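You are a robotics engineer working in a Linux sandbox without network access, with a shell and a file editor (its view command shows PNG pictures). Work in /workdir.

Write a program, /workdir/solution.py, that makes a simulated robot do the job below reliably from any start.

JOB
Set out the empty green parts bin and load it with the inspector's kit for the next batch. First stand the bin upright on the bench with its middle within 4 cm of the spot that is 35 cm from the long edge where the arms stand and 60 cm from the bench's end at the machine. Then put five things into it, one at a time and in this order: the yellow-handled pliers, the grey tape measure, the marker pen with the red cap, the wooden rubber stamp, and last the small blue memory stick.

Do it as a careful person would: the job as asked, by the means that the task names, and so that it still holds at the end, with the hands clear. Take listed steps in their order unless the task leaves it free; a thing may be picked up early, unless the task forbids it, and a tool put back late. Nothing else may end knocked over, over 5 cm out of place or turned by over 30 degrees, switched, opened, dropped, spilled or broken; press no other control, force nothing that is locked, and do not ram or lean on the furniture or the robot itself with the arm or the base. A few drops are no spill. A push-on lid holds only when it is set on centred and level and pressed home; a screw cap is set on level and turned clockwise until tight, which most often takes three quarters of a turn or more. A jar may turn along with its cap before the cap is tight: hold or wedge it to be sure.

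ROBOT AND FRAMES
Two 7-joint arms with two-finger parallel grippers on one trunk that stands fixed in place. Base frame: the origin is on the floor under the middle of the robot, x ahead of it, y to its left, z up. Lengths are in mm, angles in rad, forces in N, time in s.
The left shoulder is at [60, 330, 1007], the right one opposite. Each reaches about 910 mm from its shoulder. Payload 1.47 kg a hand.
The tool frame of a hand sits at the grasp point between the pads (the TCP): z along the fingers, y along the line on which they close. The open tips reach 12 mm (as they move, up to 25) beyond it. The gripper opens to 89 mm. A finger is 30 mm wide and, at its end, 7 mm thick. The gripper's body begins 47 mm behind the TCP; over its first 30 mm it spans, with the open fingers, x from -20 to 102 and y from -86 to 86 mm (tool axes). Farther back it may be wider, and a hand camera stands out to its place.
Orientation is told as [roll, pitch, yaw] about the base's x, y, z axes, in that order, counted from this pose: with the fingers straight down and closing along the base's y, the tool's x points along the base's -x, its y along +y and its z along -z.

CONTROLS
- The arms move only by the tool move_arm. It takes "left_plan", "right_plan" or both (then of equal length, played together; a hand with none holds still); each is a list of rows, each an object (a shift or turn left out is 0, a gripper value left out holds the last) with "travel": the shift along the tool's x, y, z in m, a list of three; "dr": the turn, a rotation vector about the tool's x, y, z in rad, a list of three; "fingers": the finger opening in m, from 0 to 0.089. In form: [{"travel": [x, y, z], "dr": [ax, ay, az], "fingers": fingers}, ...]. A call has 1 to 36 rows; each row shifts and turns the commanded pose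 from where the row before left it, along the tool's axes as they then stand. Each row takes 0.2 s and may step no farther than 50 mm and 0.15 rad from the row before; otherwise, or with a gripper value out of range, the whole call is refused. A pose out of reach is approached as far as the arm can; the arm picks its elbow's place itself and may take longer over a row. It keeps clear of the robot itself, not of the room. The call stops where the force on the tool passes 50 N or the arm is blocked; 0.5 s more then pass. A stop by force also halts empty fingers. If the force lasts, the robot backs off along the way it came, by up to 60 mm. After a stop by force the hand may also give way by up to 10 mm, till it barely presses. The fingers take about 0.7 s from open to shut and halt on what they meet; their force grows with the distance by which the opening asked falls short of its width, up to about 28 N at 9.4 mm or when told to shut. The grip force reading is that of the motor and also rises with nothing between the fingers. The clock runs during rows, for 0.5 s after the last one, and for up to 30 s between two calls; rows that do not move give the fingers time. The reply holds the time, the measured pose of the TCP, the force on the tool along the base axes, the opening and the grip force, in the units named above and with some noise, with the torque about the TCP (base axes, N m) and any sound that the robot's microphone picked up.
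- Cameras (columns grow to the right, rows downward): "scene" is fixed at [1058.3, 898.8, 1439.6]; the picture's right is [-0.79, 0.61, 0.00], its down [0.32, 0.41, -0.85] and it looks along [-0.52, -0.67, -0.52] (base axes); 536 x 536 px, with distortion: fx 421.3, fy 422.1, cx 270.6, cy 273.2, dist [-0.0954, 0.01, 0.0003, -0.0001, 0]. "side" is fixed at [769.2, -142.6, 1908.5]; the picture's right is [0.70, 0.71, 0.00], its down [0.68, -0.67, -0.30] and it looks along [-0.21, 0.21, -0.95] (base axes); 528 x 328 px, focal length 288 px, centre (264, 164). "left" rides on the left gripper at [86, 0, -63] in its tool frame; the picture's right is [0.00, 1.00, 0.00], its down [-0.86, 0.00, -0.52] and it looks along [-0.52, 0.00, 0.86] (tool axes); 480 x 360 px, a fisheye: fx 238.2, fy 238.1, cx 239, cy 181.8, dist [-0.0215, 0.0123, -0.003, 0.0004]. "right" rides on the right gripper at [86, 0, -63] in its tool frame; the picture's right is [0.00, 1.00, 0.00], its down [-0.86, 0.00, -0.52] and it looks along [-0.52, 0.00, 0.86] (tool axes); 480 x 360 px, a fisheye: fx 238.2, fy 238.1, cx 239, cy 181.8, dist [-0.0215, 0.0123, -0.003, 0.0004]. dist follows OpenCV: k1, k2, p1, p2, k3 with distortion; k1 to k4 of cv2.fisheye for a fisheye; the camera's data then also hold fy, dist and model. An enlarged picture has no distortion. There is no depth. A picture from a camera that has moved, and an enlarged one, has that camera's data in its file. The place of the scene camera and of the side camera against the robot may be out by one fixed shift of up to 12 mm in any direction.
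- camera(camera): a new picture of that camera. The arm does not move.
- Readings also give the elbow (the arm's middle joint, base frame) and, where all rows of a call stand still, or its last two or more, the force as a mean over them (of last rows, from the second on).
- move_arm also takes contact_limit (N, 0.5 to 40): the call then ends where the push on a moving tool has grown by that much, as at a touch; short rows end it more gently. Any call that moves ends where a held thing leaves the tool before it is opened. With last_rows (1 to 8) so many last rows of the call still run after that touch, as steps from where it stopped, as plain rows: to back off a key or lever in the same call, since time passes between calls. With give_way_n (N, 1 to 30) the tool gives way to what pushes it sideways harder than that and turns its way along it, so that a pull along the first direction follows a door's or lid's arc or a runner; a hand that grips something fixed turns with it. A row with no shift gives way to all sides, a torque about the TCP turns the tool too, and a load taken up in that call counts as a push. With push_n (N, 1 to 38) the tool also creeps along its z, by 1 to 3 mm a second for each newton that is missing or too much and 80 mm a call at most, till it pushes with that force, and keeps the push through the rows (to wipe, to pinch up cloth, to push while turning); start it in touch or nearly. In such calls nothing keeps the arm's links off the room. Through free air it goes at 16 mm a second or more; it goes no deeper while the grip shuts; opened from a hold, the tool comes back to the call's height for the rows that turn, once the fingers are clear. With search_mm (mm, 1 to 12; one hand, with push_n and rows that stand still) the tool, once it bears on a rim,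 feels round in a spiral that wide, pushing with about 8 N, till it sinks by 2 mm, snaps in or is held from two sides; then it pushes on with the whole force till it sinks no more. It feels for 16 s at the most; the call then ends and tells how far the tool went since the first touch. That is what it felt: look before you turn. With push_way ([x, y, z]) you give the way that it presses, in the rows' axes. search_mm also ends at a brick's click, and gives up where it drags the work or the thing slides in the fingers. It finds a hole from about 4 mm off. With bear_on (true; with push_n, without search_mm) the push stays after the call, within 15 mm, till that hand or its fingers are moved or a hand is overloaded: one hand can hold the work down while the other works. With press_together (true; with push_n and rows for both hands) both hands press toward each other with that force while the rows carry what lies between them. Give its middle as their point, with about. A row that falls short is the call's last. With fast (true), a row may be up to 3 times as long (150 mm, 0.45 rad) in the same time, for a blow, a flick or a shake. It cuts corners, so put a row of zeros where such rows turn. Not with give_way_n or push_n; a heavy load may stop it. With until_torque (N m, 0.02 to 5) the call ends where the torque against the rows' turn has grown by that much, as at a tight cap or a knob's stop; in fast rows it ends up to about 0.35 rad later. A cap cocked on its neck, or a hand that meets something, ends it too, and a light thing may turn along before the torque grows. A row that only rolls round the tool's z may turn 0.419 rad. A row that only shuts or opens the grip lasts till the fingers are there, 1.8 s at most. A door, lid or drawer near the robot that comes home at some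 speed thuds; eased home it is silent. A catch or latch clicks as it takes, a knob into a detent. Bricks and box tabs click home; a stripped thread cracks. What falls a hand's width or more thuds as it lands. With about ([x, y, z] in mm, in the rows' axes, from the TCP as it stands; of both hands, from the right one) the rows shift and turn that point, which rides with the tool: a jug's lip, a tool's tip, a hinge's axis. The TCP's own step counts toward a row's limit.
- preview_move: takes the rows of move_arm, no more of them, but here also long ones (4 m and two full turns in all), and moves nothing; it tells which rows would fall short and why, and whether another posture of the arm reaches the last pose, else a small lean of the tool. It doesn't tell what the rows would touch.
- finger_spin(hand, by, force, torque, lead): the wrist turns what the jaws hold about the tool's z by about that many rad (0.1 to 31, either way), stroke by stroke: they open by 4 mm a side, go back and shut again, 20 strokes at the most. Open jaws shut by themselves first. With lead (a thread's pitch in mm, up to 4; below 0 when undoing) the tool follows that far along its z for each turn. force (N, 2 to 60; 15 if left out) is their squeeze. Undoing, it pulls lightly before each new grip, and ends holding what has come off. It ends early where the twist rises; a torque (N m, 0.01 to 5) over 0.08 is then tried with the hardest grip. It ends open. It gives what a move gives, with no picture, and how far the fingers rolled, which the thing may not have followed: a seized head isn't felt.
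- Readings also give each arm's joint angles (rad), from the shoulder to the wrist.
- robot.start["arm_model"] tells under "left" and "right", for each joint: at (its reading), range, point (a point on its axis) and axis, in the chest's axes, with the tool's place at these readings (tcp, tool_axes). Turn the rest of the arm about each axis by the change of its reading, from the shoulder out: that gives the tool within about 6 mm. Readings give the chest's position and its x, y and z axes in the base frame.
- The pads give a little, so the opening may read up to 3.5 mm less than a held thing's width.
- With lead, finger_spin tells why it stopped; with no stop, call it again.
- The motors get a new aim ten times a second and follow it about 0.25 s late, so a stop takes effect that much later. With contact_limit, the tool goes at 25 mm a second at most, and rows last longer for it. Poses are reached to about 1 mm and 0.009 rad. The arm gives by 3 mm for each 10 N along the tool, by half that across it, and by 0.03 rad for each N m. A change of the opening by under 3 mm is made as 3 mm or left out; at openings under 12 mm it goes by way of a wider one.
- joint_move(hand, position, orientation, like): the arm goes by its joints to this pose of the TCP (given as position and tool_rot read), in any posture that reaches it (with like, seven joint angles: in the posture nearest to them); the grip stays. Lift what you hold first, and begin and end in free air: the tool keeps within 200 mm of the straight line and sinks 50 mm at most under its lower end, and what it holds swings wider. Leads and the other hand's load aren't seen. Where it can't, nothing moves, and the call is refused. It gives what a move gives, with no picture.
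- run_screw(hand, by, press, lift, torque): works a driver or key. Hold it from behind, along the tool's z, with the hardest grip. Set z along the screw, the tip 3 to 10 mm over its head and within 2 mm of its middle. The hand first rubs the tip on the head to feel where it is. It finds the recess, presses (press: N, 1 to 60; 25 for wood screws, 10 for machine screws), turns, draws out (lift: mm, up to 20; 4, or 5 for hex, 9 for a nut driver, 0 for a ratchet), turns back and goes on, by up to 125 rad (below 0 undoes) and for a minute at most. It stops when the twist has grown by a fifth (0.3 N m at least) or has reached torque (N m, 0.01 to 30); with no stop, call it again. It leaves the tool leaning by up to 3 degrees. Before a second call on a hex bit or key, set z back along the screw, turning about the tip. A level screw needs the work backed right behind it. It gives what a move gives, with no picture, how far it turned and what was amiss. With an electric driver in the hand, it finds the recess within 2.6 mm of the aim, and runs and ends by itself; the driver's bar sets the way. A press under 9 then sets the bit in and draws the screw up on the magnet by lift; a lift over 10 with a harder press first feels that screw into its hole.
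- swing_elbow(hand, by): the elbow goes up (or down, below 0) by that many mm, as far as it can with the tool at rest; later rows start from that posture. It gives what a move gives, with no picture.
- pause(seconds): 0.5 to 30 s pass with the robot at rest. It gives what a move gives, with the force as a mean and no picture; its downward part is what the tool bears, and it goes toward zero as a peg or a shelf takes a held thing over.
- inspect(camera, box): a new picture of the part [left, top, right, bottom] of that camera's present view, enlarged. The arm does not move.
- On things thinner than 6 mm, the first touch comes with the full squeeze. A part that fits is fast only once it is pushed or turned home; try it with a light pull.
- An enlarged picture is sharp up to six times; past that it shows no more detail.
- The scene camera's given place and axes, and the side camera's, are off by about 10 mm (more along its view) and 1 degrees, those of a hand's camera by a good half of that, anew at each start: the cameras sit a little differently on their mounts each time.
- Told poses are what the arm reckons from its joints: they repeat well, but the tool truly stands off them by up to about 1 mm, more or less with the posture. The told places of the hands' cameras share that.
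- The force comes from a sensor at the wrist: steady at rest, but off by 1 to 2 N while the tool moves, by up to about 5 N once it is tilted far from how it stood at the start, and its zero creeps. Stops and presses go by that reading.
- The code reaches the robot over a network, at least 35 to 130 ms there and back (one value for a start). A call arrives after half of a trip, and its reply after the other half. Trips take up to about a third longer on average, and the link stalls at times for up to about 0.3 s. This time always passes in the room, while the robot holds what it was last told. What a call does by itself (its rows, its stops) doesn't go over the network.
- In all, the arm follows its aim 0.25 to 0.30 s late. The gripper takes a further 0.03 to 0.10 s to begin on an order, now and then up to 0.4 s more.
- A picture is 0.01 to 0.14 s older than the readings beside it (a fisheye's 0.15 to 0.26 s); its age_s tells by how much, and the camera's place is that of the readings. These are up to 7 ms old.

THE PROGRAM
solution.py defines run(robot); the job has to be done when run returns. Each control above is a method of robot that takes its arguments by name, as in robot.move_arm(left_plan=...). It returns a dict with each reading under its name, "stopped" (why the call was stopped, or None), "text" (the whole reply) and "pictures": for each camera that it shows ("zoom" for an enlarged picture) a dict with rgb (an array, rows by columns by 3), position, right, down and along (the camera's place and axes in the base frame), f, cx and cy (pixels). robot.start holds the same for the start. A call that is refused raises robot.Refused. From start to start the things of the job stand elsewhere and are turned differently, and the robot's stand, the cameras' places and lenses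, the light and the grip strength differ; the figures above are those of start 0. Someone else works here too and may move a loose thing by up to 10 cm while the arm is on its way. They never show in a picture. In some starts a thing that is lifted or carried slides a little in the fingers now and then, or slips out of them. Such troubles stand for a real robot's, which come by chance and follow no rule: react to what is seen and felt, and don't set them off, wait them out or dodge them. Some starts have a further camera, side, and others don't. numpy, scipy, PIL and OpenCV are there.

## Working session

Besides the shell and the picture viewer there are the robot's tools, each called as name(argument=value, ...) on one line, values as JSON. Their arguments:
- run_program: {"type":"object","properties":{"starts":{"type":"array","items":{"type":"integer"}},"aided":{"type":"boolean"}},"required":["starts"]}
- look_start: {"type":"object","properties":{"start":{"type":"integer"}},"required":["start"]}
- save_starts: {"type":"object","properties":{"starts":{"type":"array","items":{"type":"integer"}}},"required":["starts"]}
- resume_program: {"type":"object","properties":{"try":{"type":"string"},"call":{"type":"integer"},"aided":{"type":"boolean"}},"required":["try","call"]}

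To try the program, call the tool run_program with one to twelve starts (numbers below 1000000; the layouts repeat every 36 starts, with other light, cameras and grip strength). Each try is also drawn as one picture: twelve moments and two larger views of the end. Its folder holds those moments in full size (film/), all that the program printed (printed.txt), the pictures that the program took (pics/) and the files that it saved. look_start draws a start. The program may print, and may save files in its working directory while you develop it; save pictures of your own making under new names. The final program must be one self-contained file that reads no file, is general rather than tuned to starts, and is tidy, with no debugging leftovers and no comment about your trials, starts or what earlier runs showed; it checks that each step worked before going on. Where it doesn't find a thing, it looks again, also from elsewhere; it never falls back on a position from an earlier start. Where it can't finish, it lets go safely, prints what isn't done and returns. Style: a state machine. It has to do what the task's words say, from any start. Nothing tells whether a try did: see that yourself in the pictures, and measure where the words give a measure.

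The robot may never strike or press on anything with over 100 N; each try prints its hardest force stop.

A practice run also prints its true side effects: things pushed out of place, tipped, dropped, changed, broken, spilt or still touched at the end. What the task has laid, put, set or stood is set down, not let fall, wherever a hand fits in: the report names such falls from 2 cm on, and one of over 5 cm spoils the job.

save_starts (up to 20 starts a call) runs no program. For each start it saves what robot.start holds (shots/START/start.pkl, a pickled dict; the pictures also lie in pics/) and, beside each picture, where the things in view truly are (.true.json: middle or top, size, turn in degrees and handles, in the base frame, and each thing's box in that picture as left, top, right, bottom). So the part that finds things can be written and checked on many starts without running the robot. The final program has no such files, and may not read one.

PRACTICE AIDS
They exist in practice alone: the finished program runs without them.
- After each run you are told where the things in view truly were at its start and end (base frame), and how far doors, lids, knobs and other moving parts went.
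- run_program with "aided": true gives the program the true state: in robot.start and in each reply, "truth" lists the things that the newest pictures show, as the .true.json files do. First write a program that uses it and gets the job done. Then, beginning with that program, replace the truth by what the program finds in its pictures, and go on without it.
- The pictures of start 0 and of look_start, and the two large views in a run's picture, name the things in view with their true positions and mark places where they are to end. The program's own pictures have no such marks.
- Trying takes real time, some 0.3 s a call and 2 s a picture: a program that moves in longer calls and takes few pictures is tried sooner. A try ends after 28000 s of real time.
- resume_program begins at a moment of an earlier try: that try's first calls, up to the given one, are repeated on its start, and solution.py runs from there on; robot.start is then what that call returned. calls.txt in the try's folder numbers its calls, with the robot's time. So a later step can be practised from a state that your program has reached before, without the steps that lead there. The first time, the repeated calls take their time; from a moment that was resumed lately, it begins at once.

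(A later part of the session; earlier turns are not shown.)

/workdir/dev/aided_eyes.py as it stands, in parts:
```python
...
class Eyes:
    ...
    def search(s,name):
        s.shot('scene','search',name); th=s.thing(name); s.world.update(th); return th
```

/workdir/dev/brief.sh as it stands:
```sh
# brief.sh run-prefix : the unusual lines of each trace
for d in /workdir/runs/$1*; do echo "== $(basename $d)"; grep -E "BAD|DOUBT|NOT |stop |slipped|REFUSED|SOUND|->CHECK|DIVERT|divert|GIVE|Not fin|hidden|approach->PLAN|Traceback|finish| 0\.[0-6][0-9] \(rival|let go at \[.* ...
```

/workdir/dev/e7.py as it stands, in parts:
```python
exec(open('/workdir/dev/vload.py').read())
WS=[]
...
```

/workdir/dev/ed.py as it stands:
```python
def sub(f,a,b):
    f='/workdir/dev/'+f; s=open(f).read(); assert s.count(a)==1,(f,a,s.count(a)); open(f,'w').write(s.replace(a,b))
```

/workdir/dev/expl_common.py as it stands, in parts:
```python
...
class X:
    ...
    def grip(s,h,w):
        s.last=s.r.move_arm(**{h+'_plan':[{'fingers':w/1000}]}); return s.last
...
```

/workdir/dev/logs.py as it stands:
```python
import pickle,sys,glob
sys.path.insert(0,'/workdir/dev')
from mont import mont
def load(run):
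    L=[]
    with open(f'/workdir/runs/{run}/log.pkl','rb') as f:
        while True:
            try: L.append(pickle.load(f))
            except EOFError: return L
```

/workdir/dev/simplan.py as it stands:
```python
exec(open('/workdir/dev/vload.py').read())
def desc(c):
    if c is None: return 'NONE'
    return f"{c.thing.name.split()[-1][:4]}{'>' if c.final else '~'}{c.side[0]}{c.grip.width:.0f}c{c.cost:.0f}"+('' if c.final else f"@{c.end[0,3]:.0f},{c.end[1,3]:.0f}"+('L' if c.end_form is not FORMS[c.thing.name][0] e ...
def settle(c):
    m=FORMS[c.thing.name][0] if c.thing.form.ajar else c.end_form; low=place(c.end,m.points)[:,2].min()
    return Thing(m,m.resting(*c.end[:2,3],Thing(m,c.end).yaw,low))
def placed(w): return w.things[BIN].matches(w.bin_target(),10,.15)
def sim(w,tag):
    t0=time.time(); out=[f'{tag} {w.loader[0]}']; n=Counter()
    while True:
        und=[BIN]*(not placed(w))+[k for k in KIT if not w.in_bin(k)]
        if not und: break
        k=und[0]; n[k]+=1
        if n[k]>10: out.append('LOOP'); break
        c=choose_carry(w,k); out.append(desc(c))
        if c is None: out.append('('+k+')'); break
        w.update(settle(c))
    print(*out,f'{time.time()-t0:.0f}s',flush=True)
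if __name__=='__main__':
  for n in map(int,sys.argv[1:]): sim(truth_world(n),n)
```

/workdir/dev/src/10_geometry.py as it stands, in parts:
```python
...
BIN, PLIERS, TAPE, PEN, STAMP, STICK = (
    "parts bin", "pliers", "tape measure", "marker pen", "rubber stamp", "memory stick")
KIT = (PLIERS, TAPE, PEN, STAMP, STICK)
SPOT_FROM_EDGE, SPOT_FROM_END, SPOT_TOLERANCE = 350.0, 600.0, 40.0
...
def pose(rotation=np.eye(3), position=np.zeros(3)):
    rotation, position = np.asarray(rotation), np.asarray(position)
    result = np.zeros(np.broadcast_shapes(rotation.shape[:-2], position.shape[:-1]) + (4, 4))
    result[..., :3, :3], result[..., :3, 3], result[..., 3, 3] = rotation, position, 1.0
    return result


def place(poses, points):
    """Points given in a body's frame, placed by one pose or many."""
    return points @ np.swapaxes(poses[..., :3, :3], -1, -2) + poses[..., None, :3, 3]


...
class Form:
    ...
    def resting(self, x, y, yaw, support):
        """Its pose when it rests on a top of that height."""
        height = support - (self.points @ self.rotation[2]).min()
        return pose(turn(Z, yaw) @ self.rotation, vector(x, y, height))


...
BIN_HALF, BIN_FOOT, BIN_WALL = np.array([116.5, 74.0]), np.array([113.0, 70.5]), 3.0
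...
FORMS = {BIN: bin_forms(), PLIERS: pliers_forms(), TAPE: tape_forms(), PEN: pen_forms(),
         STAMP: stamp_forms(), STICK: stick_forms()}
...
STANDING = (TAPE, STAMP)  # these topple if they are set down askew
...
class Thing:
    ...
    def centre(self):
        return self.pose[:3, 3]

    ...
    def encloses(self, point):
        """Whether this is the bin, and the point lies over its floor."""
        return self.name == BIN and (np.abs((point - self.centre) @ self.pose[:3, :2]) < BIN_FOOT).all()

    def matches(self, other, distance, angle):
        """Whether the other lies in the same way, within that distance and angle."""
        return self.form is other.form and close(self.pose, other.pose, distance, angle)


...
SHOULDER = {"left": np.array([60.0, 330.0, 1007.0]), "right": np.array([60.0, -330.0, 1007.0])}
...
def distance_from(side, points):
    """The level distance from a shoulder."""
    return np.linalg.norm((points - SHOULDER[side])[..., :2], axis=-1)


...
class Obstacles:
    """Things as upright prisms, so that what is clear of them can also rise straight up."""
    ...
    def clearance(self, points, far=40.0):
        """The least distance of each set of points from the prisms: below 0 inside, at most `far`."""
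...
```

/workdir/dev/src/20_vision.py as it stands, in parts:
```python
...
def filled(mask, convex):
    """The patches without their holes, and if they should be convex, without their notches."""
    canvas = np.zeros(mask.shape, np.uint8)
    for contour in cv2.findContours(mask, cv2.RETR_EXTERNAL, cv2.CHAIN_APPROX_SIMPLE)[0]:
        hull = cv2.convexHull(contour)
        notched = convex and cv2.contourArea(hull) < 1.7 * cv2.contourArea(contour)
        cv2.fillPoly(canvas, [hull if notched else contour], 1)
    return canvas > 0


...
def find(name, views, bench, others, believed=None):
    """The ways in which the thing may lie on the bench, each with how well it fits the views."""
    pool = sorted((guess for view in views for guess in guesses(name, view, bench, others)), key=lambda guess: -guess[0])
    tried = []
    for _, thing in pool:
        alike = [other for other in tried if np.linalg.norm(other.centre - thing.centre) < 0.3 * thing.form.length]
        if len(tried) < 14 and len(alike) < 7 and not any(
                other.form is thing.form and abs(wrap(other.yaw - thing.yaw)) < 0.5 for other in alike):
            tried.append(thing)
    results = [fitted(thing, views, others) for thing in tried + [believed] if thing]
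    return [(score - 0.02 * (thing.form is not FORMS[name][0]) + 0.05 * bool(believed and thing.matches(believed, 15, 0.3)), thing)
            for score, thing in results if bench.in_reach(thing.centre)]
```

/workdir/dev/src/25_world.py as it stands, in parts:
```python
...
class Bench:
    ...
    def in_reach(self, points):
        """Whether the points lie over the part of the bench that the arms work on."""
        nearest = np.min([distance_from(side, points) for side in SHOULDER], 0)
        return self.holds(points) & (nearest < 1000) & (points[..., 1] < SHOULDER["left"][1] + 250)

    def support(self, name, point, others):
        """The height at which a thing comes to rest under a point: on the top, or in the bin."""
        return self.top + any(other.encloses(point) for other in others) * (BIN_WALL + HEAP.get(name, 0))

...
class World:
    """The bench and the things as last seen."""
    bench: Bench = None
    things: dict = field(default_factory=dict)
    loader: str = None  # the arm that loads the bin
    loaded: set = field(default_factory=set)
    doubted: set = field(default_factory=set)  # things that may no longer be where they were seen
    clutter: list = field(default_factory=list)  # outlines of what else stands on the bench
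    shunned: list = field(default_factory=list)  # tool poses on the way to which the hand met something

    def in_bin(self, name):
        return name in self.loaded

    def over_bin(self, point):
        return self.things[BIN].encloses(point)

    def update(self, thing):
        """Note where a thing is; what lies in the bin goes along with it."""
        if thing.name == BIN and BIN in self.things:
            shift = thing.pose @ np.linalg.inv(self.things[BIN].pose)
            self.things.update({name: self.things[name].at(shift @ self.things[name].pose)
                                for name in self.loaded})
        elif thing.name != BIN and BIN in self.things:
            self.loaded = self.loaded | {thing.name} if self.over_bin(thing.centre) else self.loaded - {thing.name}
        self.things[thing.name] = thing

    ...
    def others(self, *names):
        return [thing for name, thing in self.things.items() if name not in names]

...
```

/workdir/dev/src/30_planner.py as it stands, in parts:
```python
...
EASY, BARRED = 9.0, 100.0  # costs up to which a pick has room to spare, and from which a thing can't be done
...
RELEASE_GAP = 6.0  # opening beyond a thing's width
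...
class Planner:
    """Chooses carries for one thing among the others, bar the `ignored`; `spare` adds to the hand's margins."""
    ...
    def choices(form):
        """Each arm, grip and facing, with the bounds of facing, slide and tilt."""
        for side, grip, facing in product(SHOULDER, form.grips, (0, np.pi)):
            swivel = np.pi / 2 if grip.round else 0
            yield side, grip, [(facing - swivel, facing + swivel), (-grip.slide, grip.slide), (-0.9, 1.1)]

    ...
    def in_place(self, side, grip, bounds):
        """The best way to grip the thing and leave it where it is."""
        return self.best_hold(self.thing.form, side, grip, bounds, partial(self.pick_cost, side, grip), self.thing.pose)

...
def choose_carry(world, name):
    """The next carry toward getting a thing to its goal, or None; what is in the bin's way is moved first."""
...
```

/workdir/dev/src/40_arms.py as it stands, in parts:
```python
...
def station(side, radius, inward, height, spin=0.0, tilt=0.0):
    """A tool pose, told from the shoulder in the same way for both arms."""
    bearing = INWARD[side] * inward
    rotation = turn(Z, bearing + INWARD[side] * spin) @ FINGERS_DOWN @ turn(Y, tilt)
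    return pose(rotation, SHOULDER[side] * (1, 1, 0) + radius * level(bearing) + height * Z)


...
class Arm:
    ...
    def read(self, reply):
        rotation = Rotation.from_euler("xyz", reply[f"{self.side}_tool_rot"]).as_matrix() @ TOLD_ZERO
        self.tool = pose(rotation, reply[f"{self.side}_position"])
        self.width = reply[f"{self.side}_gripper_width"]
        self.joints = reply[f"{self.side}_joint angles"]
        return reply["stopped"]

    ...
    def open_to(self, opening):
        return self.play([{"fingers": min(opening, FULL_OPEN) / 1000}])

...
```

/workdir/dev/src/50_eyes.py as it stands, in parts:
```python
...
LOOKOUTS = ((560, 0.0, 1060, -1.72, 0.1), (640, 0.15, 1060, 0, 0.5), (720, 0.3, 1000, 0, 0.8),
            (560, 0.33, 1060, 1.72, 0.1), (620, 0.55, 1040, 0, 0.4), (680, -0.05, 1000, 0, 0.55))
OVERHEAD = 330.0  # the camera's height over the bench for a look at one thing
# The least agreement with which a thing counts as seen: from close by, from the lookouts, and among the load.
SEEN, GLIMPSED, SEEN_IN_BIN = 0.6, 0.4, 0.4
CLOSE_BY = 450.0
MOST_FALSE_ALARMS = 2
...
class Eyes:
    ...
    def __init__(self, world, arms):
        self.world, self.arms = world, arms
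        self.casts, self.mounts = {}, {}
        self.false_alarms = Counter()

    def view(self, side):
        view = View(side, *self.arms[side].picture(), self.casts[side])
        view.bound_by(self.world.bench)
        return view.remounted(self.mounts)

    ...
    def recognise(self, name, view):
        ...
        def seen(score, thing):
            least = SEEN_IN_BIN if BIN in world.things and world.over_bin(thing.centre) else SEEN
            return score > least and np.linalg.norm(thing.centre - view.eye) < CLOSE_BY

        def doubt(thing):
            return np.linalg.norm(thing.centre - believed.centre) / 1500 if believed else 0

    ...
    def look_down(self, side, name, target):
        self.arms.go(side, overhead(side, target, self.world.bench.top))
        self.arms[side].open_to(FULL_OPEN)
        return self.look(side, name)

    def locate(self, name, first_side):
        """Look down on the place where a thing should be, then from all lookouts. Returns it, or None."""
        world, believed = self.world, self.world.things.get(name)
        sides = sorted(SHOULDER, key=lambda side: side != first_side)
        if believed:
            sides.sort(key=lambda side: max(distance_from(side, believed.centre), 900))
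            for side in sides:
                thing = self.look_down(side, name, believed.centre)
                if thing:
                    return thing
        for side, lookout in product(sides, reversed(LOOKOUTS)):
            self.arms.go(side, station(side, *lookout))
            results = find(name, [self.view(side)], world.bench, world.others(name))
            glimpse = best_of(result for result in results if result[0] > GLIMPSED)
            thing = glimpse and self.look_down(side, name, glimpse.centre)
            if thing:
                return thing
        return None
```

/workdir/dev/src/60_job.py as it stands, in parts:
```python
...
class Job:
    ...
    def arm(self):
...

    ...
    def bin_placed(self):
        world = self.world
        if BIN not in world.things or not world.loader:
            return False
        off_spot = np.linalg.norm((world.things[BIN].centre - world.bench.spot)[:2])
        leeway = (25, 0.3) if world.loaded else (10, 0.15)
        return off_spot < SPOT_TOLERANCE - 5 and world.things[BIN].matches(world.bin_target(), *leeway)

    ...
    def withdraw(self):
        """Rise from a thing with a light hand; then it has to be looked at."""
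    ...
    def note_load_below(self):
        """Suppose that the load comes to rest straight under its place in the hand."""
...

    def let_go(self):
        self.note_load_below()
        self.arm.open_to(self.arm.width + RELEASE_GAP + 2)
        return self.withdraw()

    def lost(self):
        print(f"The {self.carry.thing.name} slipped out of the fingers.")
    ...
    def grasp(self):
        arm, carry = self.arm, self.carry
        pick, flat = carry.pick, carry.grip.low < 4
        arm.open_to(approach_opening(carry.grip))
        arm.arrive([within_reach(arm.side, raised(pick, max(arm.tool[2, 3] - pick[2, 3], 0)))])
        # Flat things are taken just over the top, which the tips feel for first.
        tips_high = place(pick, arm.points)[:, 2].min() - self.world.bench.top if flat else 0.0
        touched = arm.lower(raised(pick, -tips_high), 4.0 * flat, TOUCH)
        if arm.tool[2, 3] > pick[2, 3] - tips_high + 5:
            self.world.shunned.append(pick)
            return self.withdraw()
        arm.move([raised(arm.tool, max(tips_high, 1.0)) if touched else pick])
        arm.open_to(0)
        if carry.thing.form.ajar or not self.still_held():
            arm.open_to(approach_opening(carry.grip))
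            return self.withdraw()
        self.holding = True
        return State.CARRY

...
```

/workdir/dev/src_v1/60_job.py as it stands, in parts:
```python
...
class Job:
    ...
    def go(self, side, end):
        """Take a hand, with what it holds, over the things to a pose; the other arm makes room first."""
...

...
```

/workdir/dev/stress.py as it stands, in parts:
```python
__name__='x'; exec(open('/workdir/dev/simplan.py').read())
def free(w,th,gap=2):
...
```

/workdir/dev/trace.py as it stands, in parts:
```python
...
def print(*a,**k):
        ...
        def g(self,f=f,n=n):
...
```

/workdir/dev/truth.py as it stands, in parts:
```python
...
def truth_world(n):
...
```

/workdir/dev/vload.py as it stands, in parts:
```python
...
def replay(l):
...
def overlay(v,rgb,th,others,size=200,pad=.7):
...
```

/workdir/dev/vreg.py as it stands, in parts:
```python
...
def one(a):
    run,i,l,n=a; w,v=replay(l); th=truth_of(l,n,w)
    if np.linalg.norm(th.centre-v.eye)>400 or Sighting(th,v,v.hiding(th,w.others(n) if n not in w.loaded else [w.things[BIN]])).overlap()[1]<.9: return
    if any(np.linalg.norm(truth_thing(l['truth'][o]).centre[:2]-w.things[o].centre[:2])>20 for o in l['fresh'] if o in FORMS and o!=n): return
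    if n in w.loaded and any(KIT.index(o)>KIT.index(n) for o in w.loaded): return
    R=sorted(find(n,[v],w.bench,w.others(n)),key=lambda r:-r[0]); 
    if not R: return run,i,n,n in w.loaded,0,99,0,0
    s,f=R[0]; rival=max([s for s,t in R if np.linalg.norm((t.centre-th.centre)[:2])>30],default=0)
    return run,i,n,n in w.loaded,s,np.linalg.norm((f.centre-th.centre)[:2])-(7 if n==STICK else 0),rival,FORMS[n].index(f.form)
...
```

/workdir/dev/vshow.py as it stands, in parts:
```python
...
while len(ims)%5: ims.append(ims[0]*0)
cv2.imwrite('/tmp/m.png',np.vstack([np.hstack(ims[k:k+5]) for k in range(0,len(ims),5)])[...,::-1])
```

```bash
cd /workdir/dev; ./brief.sh 015; sed -n '/measure f0 right/,$p' ../runs/015_start100/trace.txt | head -40 | cut -c1-200
```

```text
== 015_start100
   stop right [ 802.3 -127.6  902.2] stopped in row 7 (right hand): the held thing left the tool; the commanded pose is now the [-1.0, -0.4, -1.1]
   NOT ARRIVED [757. -11. 957.] [ 802. -128.  902.] [0.618, 1.103, -0.562, 0.778, -0.002, 1.068, 1.112]
The tape measure slipped out of the fingers.
[352s #177] transport->CHECK width 0.0 off [  31.7 -122.6  212.2] cpu0
   see22 measure NOT SEEN [(np.float64(0.59), 1, array([ 855., -114.,  734.])), (np.float64(0.57), 0, array([ 844., -128.,  752.]))] [854.0, -113.0, 736.0]
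   see23 measure NOT SEEN [(np.float64(0.71), 1, array([967., 365., 734.])), (np.float64(0.7), 1, array([965., 358., 734.]))] [854.0, -113.0, 736.0]
   see25 measure NOT SEEN [(np.float64(0.6), 1, array([ 853., -114.,  734.])), (np.float64(0.54), 1, array([1009.,  362.,  734.]))] [854.0, -113.0, 736.0]
   see27 measure NOT SEEN [(np.float64(0.51), 1, array([1025.,  361.,  734.])), (np.float64(0.5), 1, array([1027.,  363.,  734.]))] [854.0, -113.0, 736.0]
   see29 measure NOT SEEN [(np.float64(0.53), 0, array([1019.,  346.,  752.])), (np.float64(0.53), 0, array([1019.,  346.,  752.]))] [854.0, -113.0, 736.0]
   see31 measure NOT SEEN [(np.float64(0.52), 1, array([1015.,  359.,  734.])), (np.float64(0.51), 1, array([1019.,  361.,  734.]))] [854.0, -113.0, 736.0]
   see33 measure NOT SEEN [(np.float64(0.57), 1, array([ 852., -113.,  734.])), (np.float64(0.57), 1, array([1012.,  363.,  734.]))] [854.0, -113.0, 736.0]
   see36 measure NOT SEEN [(np.float64(0.27), 0, array([964., 355., 752.])), (np.float64(0.27), 0, array([964., 355., 752.]))] [854.0, -113.0, 736.0]
   see38 measure NOT SEEN [(np.float64(0.49), 1, array([996., 366., 734.])), (np.float64(0.49), 0, array([990., 346., 752.]))] [854.0, -113.0, 736.0]
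   see43 measure NOT SEEN [(np.float64(0.31), 0, array([965., 364., 752.])), (np.float64(0.31), 0, array([965., 364., 752.]))] [854.0, -113.0, 736.0]
[479s #263] check->GIVE_UP  cpu6
Not finished, since the tape measure can't be found. Not done: loading the tape measure, loading the marker pen, loading the rubber stamp, loading the memory stick.
[484s #265] finish->DONE bin [816.1  33.4 781.5] spot [842.5  49.4 719. ] loaded 1 cpu0
== 015_start104
   measure f0 [ 878. -239.  752.] 98 err(5.0,-1.7,12) tilt1 BAD
[277s #129] approach->PLAN  cpu0
   see31 stick f1 0.85 (rival 0.00) [805.   0. 745.] moved 9.9 0.04 in err(0.1,-0.8,-0) tilt89
[494s #247] finish->DONE bin [814.8 -16.6 781.5] spot [840.7  -3.  719. ] loaded 5 cpu0
== 015_start106
   see26 DOUBT measure 0.58 [14. 25.  0.] -0.13 err(1.1,-0.5,1) tilt1
[397s #199] approach->PLAN  cpu0
[397s #199] plan->CHECK {'tape measure'} cpu0
   see28 DOUBT measure 0.61 [15. 23.  0.] -0.03 err(1.6,0.2,2) tilt1
[409s #207] approach->PLAN  cpu0
[409s #207] plan->CHECK {'tape measure'} cpu0
   see32 stick f1 0.82 (rival 0.00) [803.  52. 745.] moved 12.9 0.02 in err(0.1,-1.1,0) tilt89
[460s #237] finish->DONE bin [814.5  30.8 781.6] spot [840.9  46.8 719.1] loaded 5 cpu0
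== 015_start79
   measure f0 [ 806. -286.  753.] 109 err(-2.1,-1.4,-9) tilt1 BAD
[163s #69] grasp->CHECK width 72.5 off [ -0.2  -0.8 100. ] cpu0
   see11 pliers f3 0.77 (rival 0.28) [ 566. -173.  727.] moved 47.5 0.32  err(5.8,7.0,-12) tilt1 BAD
[170s #74] plan->APPROACH pliers f3 right w24 final=False cost 0.0 from [ 566. -173.  727.] to [ 566. -173.  727.] cpu0
   see12 pliers f3 0.79 (rival 0.38) [ 563. -172.  727.] moved 3.6 0.00  err(2.4,8.3,-13) tilt1 BAD
[194s #86] grasp->CHECK width 74.0 off [ -0.6  -0.8 100.3] cpu0
[260s #119] approach->PLAN  cpu0
   see29 stick f1 0.80 (rival 0.00) [804.   4. 746.] moved 10.0 0.12 in err(0.6,-2.2,-1) tilt89
[435s #214] finish->DONE bin [815.  -11.6 782.4] spot [841.6   3.5 719.9] loaded 5 cpu0
== 015_start84
   see26 stick f1 0.87 (rival 0.00) [821. -32. 747.] moved 10.4 3.01 in err(-0.1,0.2,-0) tilt89
[419s #203] finish->DONE bin [829.2 -52.7 784. ] spot [841.3 -46.3 721.5] loaded 5 cpu0
== 015_start86
   see30 stick f1 0.85 (rival 0.00) [799.  59. 745.] moved 13.2 3.06 in err(-1.5,0.9,1) tilt89
[481s #247] finish->DONE bin [812.3  39.  781.6] spot [839.9  52.4 719.1] loaded 5 cpu0
== 015_start88
   see28 stick f1 0.83 (rival 0.00) [804.   8. 746.] moved 8.8 2.97 in err(-1.0,0.0,-1) tilt89
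[451s #221] finish->DONE bin [813.8  -9.8 782.4] spot [841.3   3.8 719.9] loaded 5 cpu0
== 015_start90
[147s #62] grasp->CHECK width 24.8 off [-0.4 -0.  99.6] cpu0
   see11 bin f0 0.80 (rival 0.50) [736. 294. 782.] moved 72.3 0.01  err(1.4,17.1,0) tilt0 BAD
[163s #71] approach->PLAN  cpu0
   see29 DOUBT bin 0.21 [9. 4. 0.] 0.01 err(-3.7,-1.8,-1) tilt0
[427s #217] approach->PLAN  cpu0
[427s #217] plan->CHECK {'parts bin'} cpu0
[482s #246] finish->DONE bin [829.4 -55.5 782.2] spot [839.8 -50.  719.7] loaded 5 cpu0
== 015_start91
   let go at [ 0.9  0.  20.7] w 3.2
   stop left [668.2 -33.  853.2] stopped in row 7 (left hand): the held thing left the tool; the commanded pose is now the  [0.0, -0.8, 0.3]
   NOT ARRIVED [873.  51. 933.] [668. -33. 853.] [-0.358, 1.063, 1.031, 1.63, -0.609, 0.408, -0.773]
The pliers slipped out of the fingers.
[192s #86] transport->CHECK width 0.0 off [-204.7  -83.   187.4] cpu0
   see34 DOUBT pen 0.82 [ 11. -42.   0.] 0.01 err(-11.4,42.0,-0) tilt75 BAD
[567s #283] plan->CHECK {'marker pen'} cpu0
[577s #289] finish->DONE bin [863.7  60.5 785.9] spot [890.8  54.8 723.4] loaded 5 cpu0
== 015_start94
[158s #66] grasp->CHECK width 71.3 off [-0.4 -0.5 99.3] cpu0
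   see11 pliers f3 0.81 (rival 0.37) [541.  -8. 728.] moved 35.8 0.39  err(-6.3,-8.6,-13) tilt1 BAD
[164s #70] plan->APPROACH pliers f3 left w24 final=False cost 0.0 from [541.  -8. 728.] to [541.  -8. 728.] cpu0
   see12 pliers f3 0.85 (rival 0.37) [539.  -7. 728.] moved 2.6 0.00  err(-8.7,-7.6,-13) tilt1 BAD
[194s #84] grasp->CHECK width 74.3 off [ 0.  -0.1 99.6] cpu0
   see24 DOUBT measure 0.74 [13. -7.  0.] 0.09 err(-0.7,-1.6,-0) tilt1
[387s #188] plan->CHECK {'tape measure'} cpu0
   see26 DOUBT measure 0.79 [16. -8.  0.] 0.04 err(-1.9,-1.9,1) tilt1
[404s #198] approach->PLAN  cpu0
[404s #198] plan->CHECK {'tape measure'} cpu0
[511s #254] finish->DONE bin [816.2  38.4 782.7] spot [841.3  53.1 720.2] loaded 5 cpu0
== 015_start95
   see14 DOUBT bin 0.83 [-27.  50.   0.] -0.01 err(28.8,-53.5,-1) tilt0 BAD
[213s #102] approach->PLAN  cpu1
[213s #102] plan->CHECK {'parts bin'} cpu0
   see32 stick f1 0.86 (rival 0.00) [824. -34. 747.] moved 7.1 0.06 in err(-1.6,-1.3,1) tilt90
   see32 DOUBT pen 0.83 [ 12. -10.   0.] 0.01 err(-12.3,9.2,-1) tilt93 BAD
[476s #245] plan->CHECK {'marker pen'} cpu0
[486s #251] finish->DONE bin [830.4 -50.8 784.1] spot [840.8 -47.1 721.6] loaded 5 cpu0
== 015_start97
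[470s #242] finish->DONE bin [813.5  32.7 780.6] spot [841.   49.2 718.1] loaded 5 cpu0
[293s #143] plan->APPROACH measure f0 right w71 final=False cost 4.3 from [ 830. -161.  752.] to [ 823. -200.  752.] cpu2
   see19 measure f0 0.99 (rival 0.70) [ 829. -162.  752.] moved 0.9 0.04  err(1.2,-1.9,-0) tilt1
[311s #153] grasp->CARRY width 72.0 off [ 0.1 -0.2 -0.1] cpu0
   let go at [ 0.2 -0.1 -0.1] w 72.0
   see20 measure f0 0.97 (rival 0.05) [ 825. -201.  752.] moved 1.6 0.00  err(1.7,-0.8,0) tilt1
[328s #164] plan->APPROACH measure f0 right w32 final=True cost 1.0 from [ 825. -201.  752.] to [764. -13. 756.] cpu0
   see21 measure f0 1.01 (rival 0.00) [ 824. -201.  752.] moved 0.5 0.00  err(1.2,-0.8,1) tilt1
[344s #174] grasp->CARRY width 32.0 off [ 0.  -0.7  1.7] cpu0
   stop right [ 802.3 -127.6  902.2] stopped in row 7 (right hand): the held thing left the tool; the commanded pose is now the [-1.0, -0.4, -1.1]
   NOT ARRIVED [757. -11. 957.] [ 802. -128.  902.] [0.618, 1.103, -0.562, 0.778, -0.002, 1.068, 1.112]
The tape measure slipped out of the fingers.
[352s #177] transport->CHECK width 0.0 off [  31.7 -122.6  212.2] cpu0
   see22 measure NOT SEEN [(np.float64(0.59), 1, array([ 855., -114.,  734.])), (np.float64(0.57), 0, array([ 844., -128.,  752.]))] [854.0, -113.0, 736.0]
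   see23 measure NOT SEEN [(np.float64(0.71), 1, array([967., 365., 734.])), (np.float64(0.7), 1, array([965., 358., 734.]))] [854.0, -113.0, 736.0]
   see25 measure NOT SEEN [(np.float64(0.6), 1, array([ 853., -114.,  734.])), (np.float64(0.54), 1, array([1009.,  362.,  734.]))] [854.0, -113.0, 736.0]
   see27 measure NOT SEEN [(np.float64(0.51), 1, array([1025.,  361.,  734.])), (np.float64(0.5), 1, array([1027.,  363.,  734.]))] [854.0, -113.0, 736.0]
   see29 measure NOT SEEN [(np.float64(0.53), 0, array([1019.,  346.,  752.])), (np.float64(0.53), 0, array([1019.,  346.,  752.]))] [854.0, -113.0, 736.0]
   see31 measure NOT SEEN [(np.float64(0.52), 1, array([1015.,  359.,  734.])), (np.float64(0.51), 1, array([1019.,  361.,  734.]))] [854.0, -113.0, 736.0]
   see33 measure NOT SEEN [(np.float64(0.57), 1, array([ 852., -113.,  734.])), (np.float64(0.57), 1, array([1012.,  363.,  734.]))] [854.0, -113.0, 736.0]
   see36 measure NOT SEEN [(np.float64(0.27), 0, array([964., 355., 752.])), (np.float64(0.27), 0, array([964., 355., 752.]))] [854.0, -113.0, 736.0]
   see38 measure NOT SEEN [(np.float64(0.49), 1, array([996., 366., 734.])), (np.float64(0.49), 0, array([990., 346., 752.]))] [854.0, -113.0, 736.0]
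   see43 measure NOT SEEN [(np.float64(0.31), 0, array([965., 364., 752.])), (np.float64(0.31), 0, array([965., 364., 752.]))] [854.0, -113.0, 736.0]
[479s #263] check->GIVE_UP  cpu6
[479s #263] give_up->FINISH  cpu0
Not finished, since the tape measure can't be found. Not done: loading the tape measure, loading the marker pen, loading the rubber stamp, loading the memory stick.
[484s #265] finish->DONE bin [816.1  33.4 781.5] spot [842.5  49.4 719. ] loaded 1 cpu0
```

View /workdir/runs/015_start100/film.png

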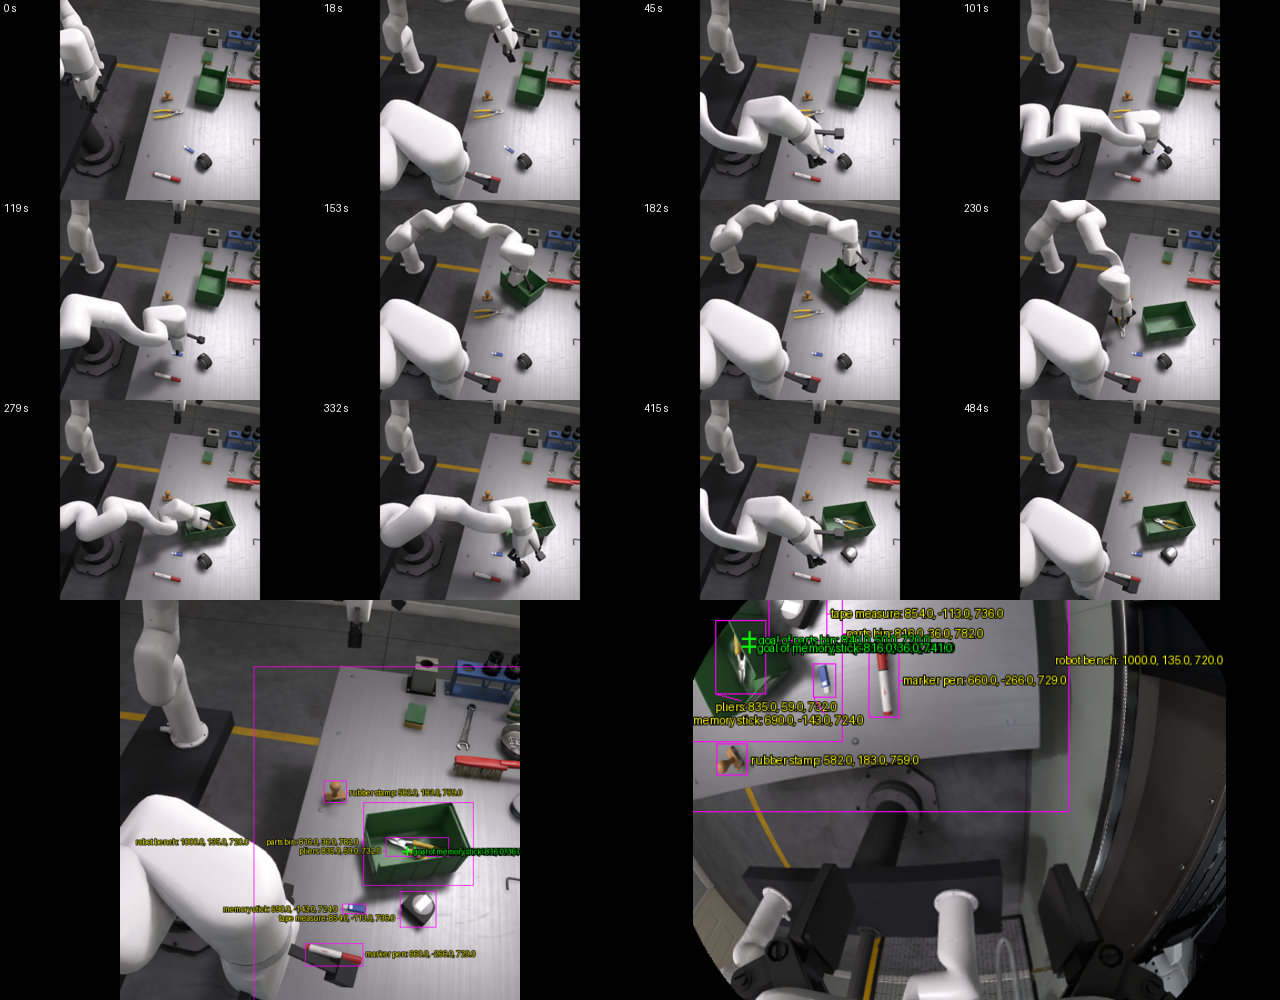

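```bash
cd /workdir/dev; export OMP_NUM_THREADS=1; python - <<'E'
exec(open('vload.py').read())
L=load('015_start100'); ims=[];full=[]
for i in (22,25,33,23):
    l=L[i]; w,v=replay(l); print(l['truth'][TAPE])
    R=sorted(find(TAPE,[v],w.bench,w.others(TAPE)),key=lambda r:-r[0]); print([(round(float(s),2),FORMS[TAPE].index(t.form),t.centre.round().tolist()) for s,t in R[:5]])
    ims.append(overlay(v,l['pic']['rgb'],R[0][1],w.others(TAPE),320,.9)); full.append(cv2.resize(l['pic']['rgb'],(320,240)))
cv2.imwrite('/tmp/m.png',np.vstack([np.hstack(ims),np.hstack(full)])[...,::-1])
E
```

```text
{'name': 'tape measure', 'centre': [854.0, -113.0, 736.0], 'size': [72.0, 32.0, 67.0], 'yaw': 144.0, 'tilt': 90, 'foot_top_z': [720.0, 752.0]}
[(0.59, 1, [855.0, -114.0, 734.0]), (0.57, 0, [844.0, -128.0, 752.0]), (0.57, 0, [844.0, -128.0, 752.0]), (0.56, 1, [995.0, 361.0, 734.0]), (0.52, 1, [999.0, 360.0, 734.0])]
{'name': 'tape measure', 'centre': [854.0, -113.0, 736.0], 'size': [72.0, 32.0, 67.0], 'yaw': 144.0, 'tilt': 90, 'foot_top_z': [720.0, 752.0]}
[(0.6, 1, [853.0, -114.0, 734.0]), (0.54, 1, [1009.0, 362.0, 734.0]), (0.53, 1, [999.0, 360.0, 734.0]), (0.52, 1, [1026.0, 362.0, 734.0]), (0.5, 1, [1004.0, 357.0, 734.0])]
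{'name': 'tape measure', 'centre': [854.0, -113.0, 736.0], 'size': [72.0, 32.0, 67.0], 'yaw': 144.0, 'tilt': 90, 'foot_top_z': [720.0, 752.0]}
[(0.57, 1, [852.0, -113.0, 734.0]), (0.57, 1, [1012.0, 363.0, 734.0]), (0.52, 1, [998.0, 360.0, 734.0]), (0.51, 1, [855.0, -117.0, 734.0]), (0.5, 1, [1015.0, 359.0, 734.0])]
{'name': 'tape measure', 'centre': [854.0, -113.0, 736.0], 'size': [72.0, 32.0, 67.0], 'yaw': 144.0, 'tilt': 90, 'foot_top_z': [720.0, 752.0]}
[(0.71, 1, [967.0, 365.0, 734.0]), (0.7, 1, [965.0, 358.0, 734.0]), (0.63, 1, [964.0, 359.0, 734.0]), (0.62, 1, [976.0, 359.0, 734.0]), (0.62, 0, [965.0, 345.0, 752.0])]
```

View /tmp/m.png

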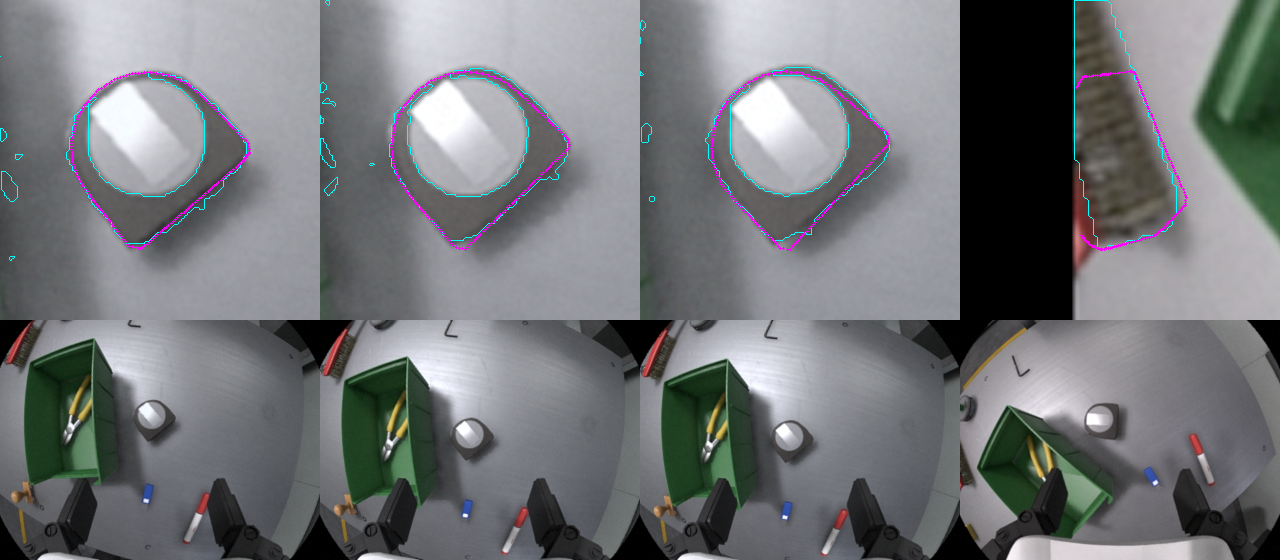

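```bash
cd /workdir/dev; export OMP_NUM_THREADS=1; python - <<'E'
from ed import sub
V='src/20_vision.py'
sub(V,'1.7 * cv2','K_H * cv2')
sub(V,'''    for contour in cv2.findContours(mask, cv2''','''    if convex and K_C: mask = cv2.morphologyEx(mask, cv2.MORPH_CLOSE, cv2.getStructuringElement(cv2.MORPH_ELLIPSE, (K_C, K_C)))
    for contour in cv2.findContours(mask, cv2''')
E
sed -i "s/    if n in w.loaded and any/    if n in w.loaded and 0 and any/" vreg.py
sed -i "s/R=sorted(find(n,\[v\],w.bench,w.others(n)),key=lambda r:-r\[0\]); $/R=sorted([r for r in find(n,[v],w.bench,w.others(n)) if np.linalg.norm(r[1].centre-v.eye)<450],key=lambda r:-r[0])/" vreg.py; grep -n "R=sorted" vreg.py
sed -i "s/    if n in w.loaded and 0 and any/    if n in w.loaded and any/" vreg.py
time python vreg.py '013 014 015' measure 'K_H=1.7;K_C=0' 'K_H=3;K_C=0' 'K_H=4;K_C=0' 'K_H=1.7;K_C=7' 'K_H=3;K_C=5' 'K_H=99;K_C=0'
```

```text
18:    R=sorted([r for r in find(n,[v],w.bench,w.others(n)) if np.linalg.norm(r[1].centre-v.eye)<450],key=lambda r:-r[0])
== K_H=1.7;K_C=0
tape measure  out n105 score [0.44 0.64 0.91] err [  1.72   4.08 448.46] rival 0.65 bad [('14_73', 12, 0.65, 2, 0), ('14_73', 14, 0.83, 6, 0), ('14_75', 14, 0.72, 7, 0), ('15_100', 22, 0.59, 1, 1), ('15_100', 23, 0.6, 18, 0), ('15_100', 25, 0.6, 1, 1), ('15_100', 27, 0.44, 7, 1), ('15_100', 29, 0.45, 7, 1)]
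tape measure  in  n18 score [0.74 0.75 0.79] err [0.92 1.9  3.43] rival 0.67 bad []
== K_H=3;K_C=0
tape measure  out n105 score [0.72 0.82 0.91] err [1.66 3.54 7.17] rival 0.65 bad [('14_73', 14, 0.83, 6, 0), ('14_75', 14, 0.72, 7, 0), ('15_106', 12, 0.88, 7, 0)]
tape measure  in  n18 score [0.74 0.75 0.79] err [0.92 1.99 3.43] rival 0.67 bad []
== K_H=4;K_C=0
tape measure  out n105 score [0.72 0.82 0.91] err [1.66 3.54 7.17] rival 0.65 bad [('14_73', 14, 0.83, 6, 0), ('14_75', 14, 0.72, 7, 0), ('15_106', 12, 0.88, 7, 0)]
tape measure  in  n18 score [0.74 0.75 0.79] err [0.92 1.99 3.43] rival 0.49 bad []
== K_H=1.7;K_C=7
tape measure  out n105 score [0.   0.68 0.91] err [  1.74   4.44 461.47] rival 0.65 bad [('14_72', 18, 0.59, 20, 0), ('14_73', 14, 0.83, 6, 0), ('14_75', 14, 0.72, 7, 0), ('15_100', 22, 0.59, 1, 1), ('15_100', 23, 0.6, 18, 0), ('15_100', 25, 0.51, 5, 1), ('15_100', 27, 0.44, 7, 1), ('15_100', 29, 0.45, 7, 1)]
tape measure  in  n18 score [0.74 0.75 0.78] err [0.92 1.99 3.43] rival 0.67 bad []
== K_H=3;K_C=5
tape measure  out n105 score [0.52 0.82 0.92] err [ 1.66  3.71 21.04] rival 0.65 bad [('14_72', 18, 0.52, 21, 1), ('14_73', 14, 0.83, 6, 0), ('14_75', 14, 0.72, 7, 0)]
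tape measure  in  n18 score [0.74 0.75 0.78] err [0.92 1.99 3.43] rival 0.62 bad []
== K_H=99;K_C=0
tape measure  out n105 score [0.72 0.82 0.91] err [1.66 3.54 7.17] rival 0.65 bad [('14_73', 14, 0.83, 6, 0), ('14_75', 14, 0.72, 7, 0), ('15_106', 12, 0.88, 7, 0)]
tape measure  in  n18 score [0.74 0.75 0.79] err [0.92 1.99 3.43] rival 0.49 bad []
real	2m14.541s
user	3m56.258s
sys	0m28.494s
```

```bash
cd /workdir/dev; export OMP_NUM_THREADS=1; python - <<'E'
from ed import sub
V='src/20_vision.py'
sub(V,'K_H * cv2','4 * cv2')
sub(V,'''    if convex and K_C: mask = cv2.morphologyEx(mask, cv2.MORPH_CLOSE, cv2.getStructuringElement(cv2.MORPH_ELLIPSE, (K_C, K_C)))
''','')
E
cat > e8.py <<'E'
__name__='x'; exec(open('/workdir/dev/simplan.py').read())
exec(sys.argv[2])
def filled_world(n,upto):
    w=truth_world(n)
    for k in [BIN]+list(KIT[:upto]):
        for _ in range(6):
            if (placed(w) if k==BIN else w.in_bin(k)): break
            w.update(settle(choose_carry(w,k)))
    return w
def drop_in(w,k,rng):
    b=w.things[BIN]
    while True:
        f=FORMS[k][rng.integers(len(FORMS[k])) if k!=PLIERS else 0]; p=b.centre+b.pose[:3,:3]@(rng.uniform(-100,60),rng.uniform(-65,65),0)
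        th=Thing(f,f.resting(*p[:2],rng.uniform(0,7),w.bench.support(k,p,[b])))
        if (np.abs(place(np.linalg.inv(b.pose),th.points)[:,:2])<BIN_FOOT-BIN_WALL).all() and Obstacles([q for o in w.loaded if o in STANDING for q in w.things[o].parts]+[np.array([[0,0,0.],[1,1,0],[0,1,0]])]).clearance(th.points)>0: return th
for i in map(int,sys.argv[1].split()):
    k=KIT[i]; rng=np.random.default_rng(i); w0=filled_world(5,i); res=Counter(); t0=time.time()
    for j in range(40):
        w=replace(w0,things=dict(w0.things)); th=drop_in(w,k,rng); w.update(th)
        p=Planner(w,k,SP); cs=[p.in_place(s,replace(g,gap=min(g.gap,GAP)),b) for s,g,b in p.choices(th.form)]; c=min(cs,key=lambda c:c.cost)
        res[(FORMS[k].index(th.form),f'{c.side[0]}{c.grip.width}' if c.cost<BARRED else 'no')]+=1
    print(k,sorted(res.items()),f'{time.time()-t0:.0f}s',flush=True)
E
python e8.py '0 1 2' 'SP=-6;GAP=10' & python e8.py '3 4' 'SP=-6;GAP=10'; wait
```

```text
pliers [((0, 'no'), 40)] 5s
rubber stamp [((0, 'no'), 12), ((0, 'r32'), 3), ((1, 'no'), 19), ((2, 'no'), 6)] 9s
tape measure [((0, 'l32'), 1), ((0, 'no'), 22), ((0, 'r32'), 1), ((1, 'no'), 16)] 11s
memory stick [((0, 'no'), 19), ((1, 'no'), 21)] 9s
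marker pen [((0, 'no'), 40)] 4s
```

```bash
cd /workdir/dev; export OMP_NUM_THREADS=1; python - <<'E'
from ed import sub
E_='src/50_eyes.py'; J='src/60_job.py'; W='src/25_world.py'
sub(E_,'''# The least agreement with which a thing counts as seen: from close by, from the lookouts, and among the load.
SEEN, GLIMPSED, SEEN_IN_BIN = 0.6, 0.4, 0.4
''','''SEEN, GLIMPSED = 0.6, 0.4  # the least agreement for a clear sight of a thing, and for a poor one
''')
sub(E_,'''        self.false_alarms = Counter()
''','''        self.false_alarms = Counter()
        self.obscure = set()  # things of which no clear sight is to be had where they lie
''')
sub(E_,'''            least = SEEN_IN_BIN if BIN in world.things and world.over_bin(thing.centre) else SEEN
            return score > least and np.linalg.norm(thing.centre - view.eye) < CLOSE_BY
''','''            excused = world.over_bin(thing.centre) or (name in self.obscure and doubt(thing) < 0.15)
            return score > (GLIMPSED if excused and name != BIN else SEEN) and np.linalg.norm(thing.centre - view.eye) < CLOSE_BY
''')
sub(W,'''        return self.things[BIN].encloses(point)
''','''        return any(thing.encloses(point) for thing in self.things.values())
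''')
sub(W,'''        elif thing.name != BIN and BIN in self.things:
''','''        elif thing.name != BIN:
''')
s=open(E_).read(); s=s[:s.index('    def locate(')]+'''    def search(self, side, name):
        """Go through the lookouts, and look down on each place where a thing may be. Returns it, or None."""
        world, checked = self.world, []
        for lookout in reversed(LOOKOUTS):
            self.arms.go(side, station(side, *lookout))
            for score, glimpse in find(name, [self.view(side)], world.bench, world.others(name)):
                if score > GLIMPSED and all(np.linalg.norm(glimpse.centre - other) > 80 for other in checked):
                    checked.append(glimpse.centre)
                    thing = self.look_down(side, name, glimpse.centre)
                    if thing:
                        return thing
        return None

    def locate(self, name, first_side):
        """Look down on the place where a thing should be, then search, then make do with a poor sight of it."""
        believed, sides = self.world.things.get(name), sorted(SHOULDER, key=lambda side: side != first_side)
        if believed:
            sides.sort(key=lambda side: max(distance_from(side, believed.centre), 900))

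        def look_there():
            return believed and any(self.look_down(side, name, believed.centre) for side in sides)

        self.obscure.discard(name)
        if not look_there() and not any(self.search(side, name) for side in sides):
            self.obscure.add(name)
            look_there()
        return None if name in self.world.doubted else self.world.things[name]
'''
open(E_,'w').write(s)
V='src/20_vision.py'
sub(V,'''    return [(score - 0.02 * (thing.form is not FORMS[name][0]) + 0.05 * bool(believed and thing.matches(believed, 15, 0.3)), thing)
            for score, thing in results if bench.in_reach(thing.centre)]
''','''
    def favour(thing):
        return 0.05 * bool(believed and thing.matches(believed, 15, 0.3)) - 0.02 * (thing.form is not FORMS[name][0])

    results = [(score + favour(thing), thing) for score, thing in results if bench.in_reach(thing.centre)]
    return sorted(results, key=lambda result: -result[0])
''')
sub(V,'"""The ways in which the thing may lie on the bench, each with how well it fits the views."""','"""The ways in which the thing may lie on the bench, each with how well it fits the views; the best first."""')
sub(W,'''    clutter: list = field''','''    fallen: set = field(default_factory=set)  # things that have slipped, and not been set down since
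    clutter: list = field''')
sub(J,'off_spot < SPOT_TOLERANCE - 5','off_spot < SPOT_TOLERANCE - 7')
sub(J,'''        if BIN not in world.things or not world.loader:
''','''        if not world.loader or BIN in world.fallen:
''')
sub(J,'''        self.note_load_below()
        self.arm.open_to(self.arm.width + RELEASE_GAP + 2)
''','''        self.note_load_below()
        self.world.fallen.discard(self.carry.thing.name)
        self.arm.open_to(self.arm.width + RELEASE_GAP + 2)
''')
sub(J,'''        self.note_load_below()
        return self.withdraw()

    # ---- states''','''        self.note_load_below()
        self.world.fallen.add(self.carry.thing.name)
        return self.withdraw()

    # ---- states''')
sub(J,'4.0 * flat','7.0 * flat')
E
./build.sh truth.py trace.py; grep -n "^17[5-8] \|^17[5-8]:" ../runs/015_start100/calls.txt | cut -c1-150; sed -n 1,3p ../runs/015_start100/calls.txt | cut -c1-150
```

```text
1936 ../solution.py
175:175 344.9 s move_arm
176:176 346.8 s move_arm
177:177 351.5 s move_arm
178:178 354.4 s move_arm
1 3.4 s joint_move
2 6.9 s joint_move
3 10.9 s move_arm
```

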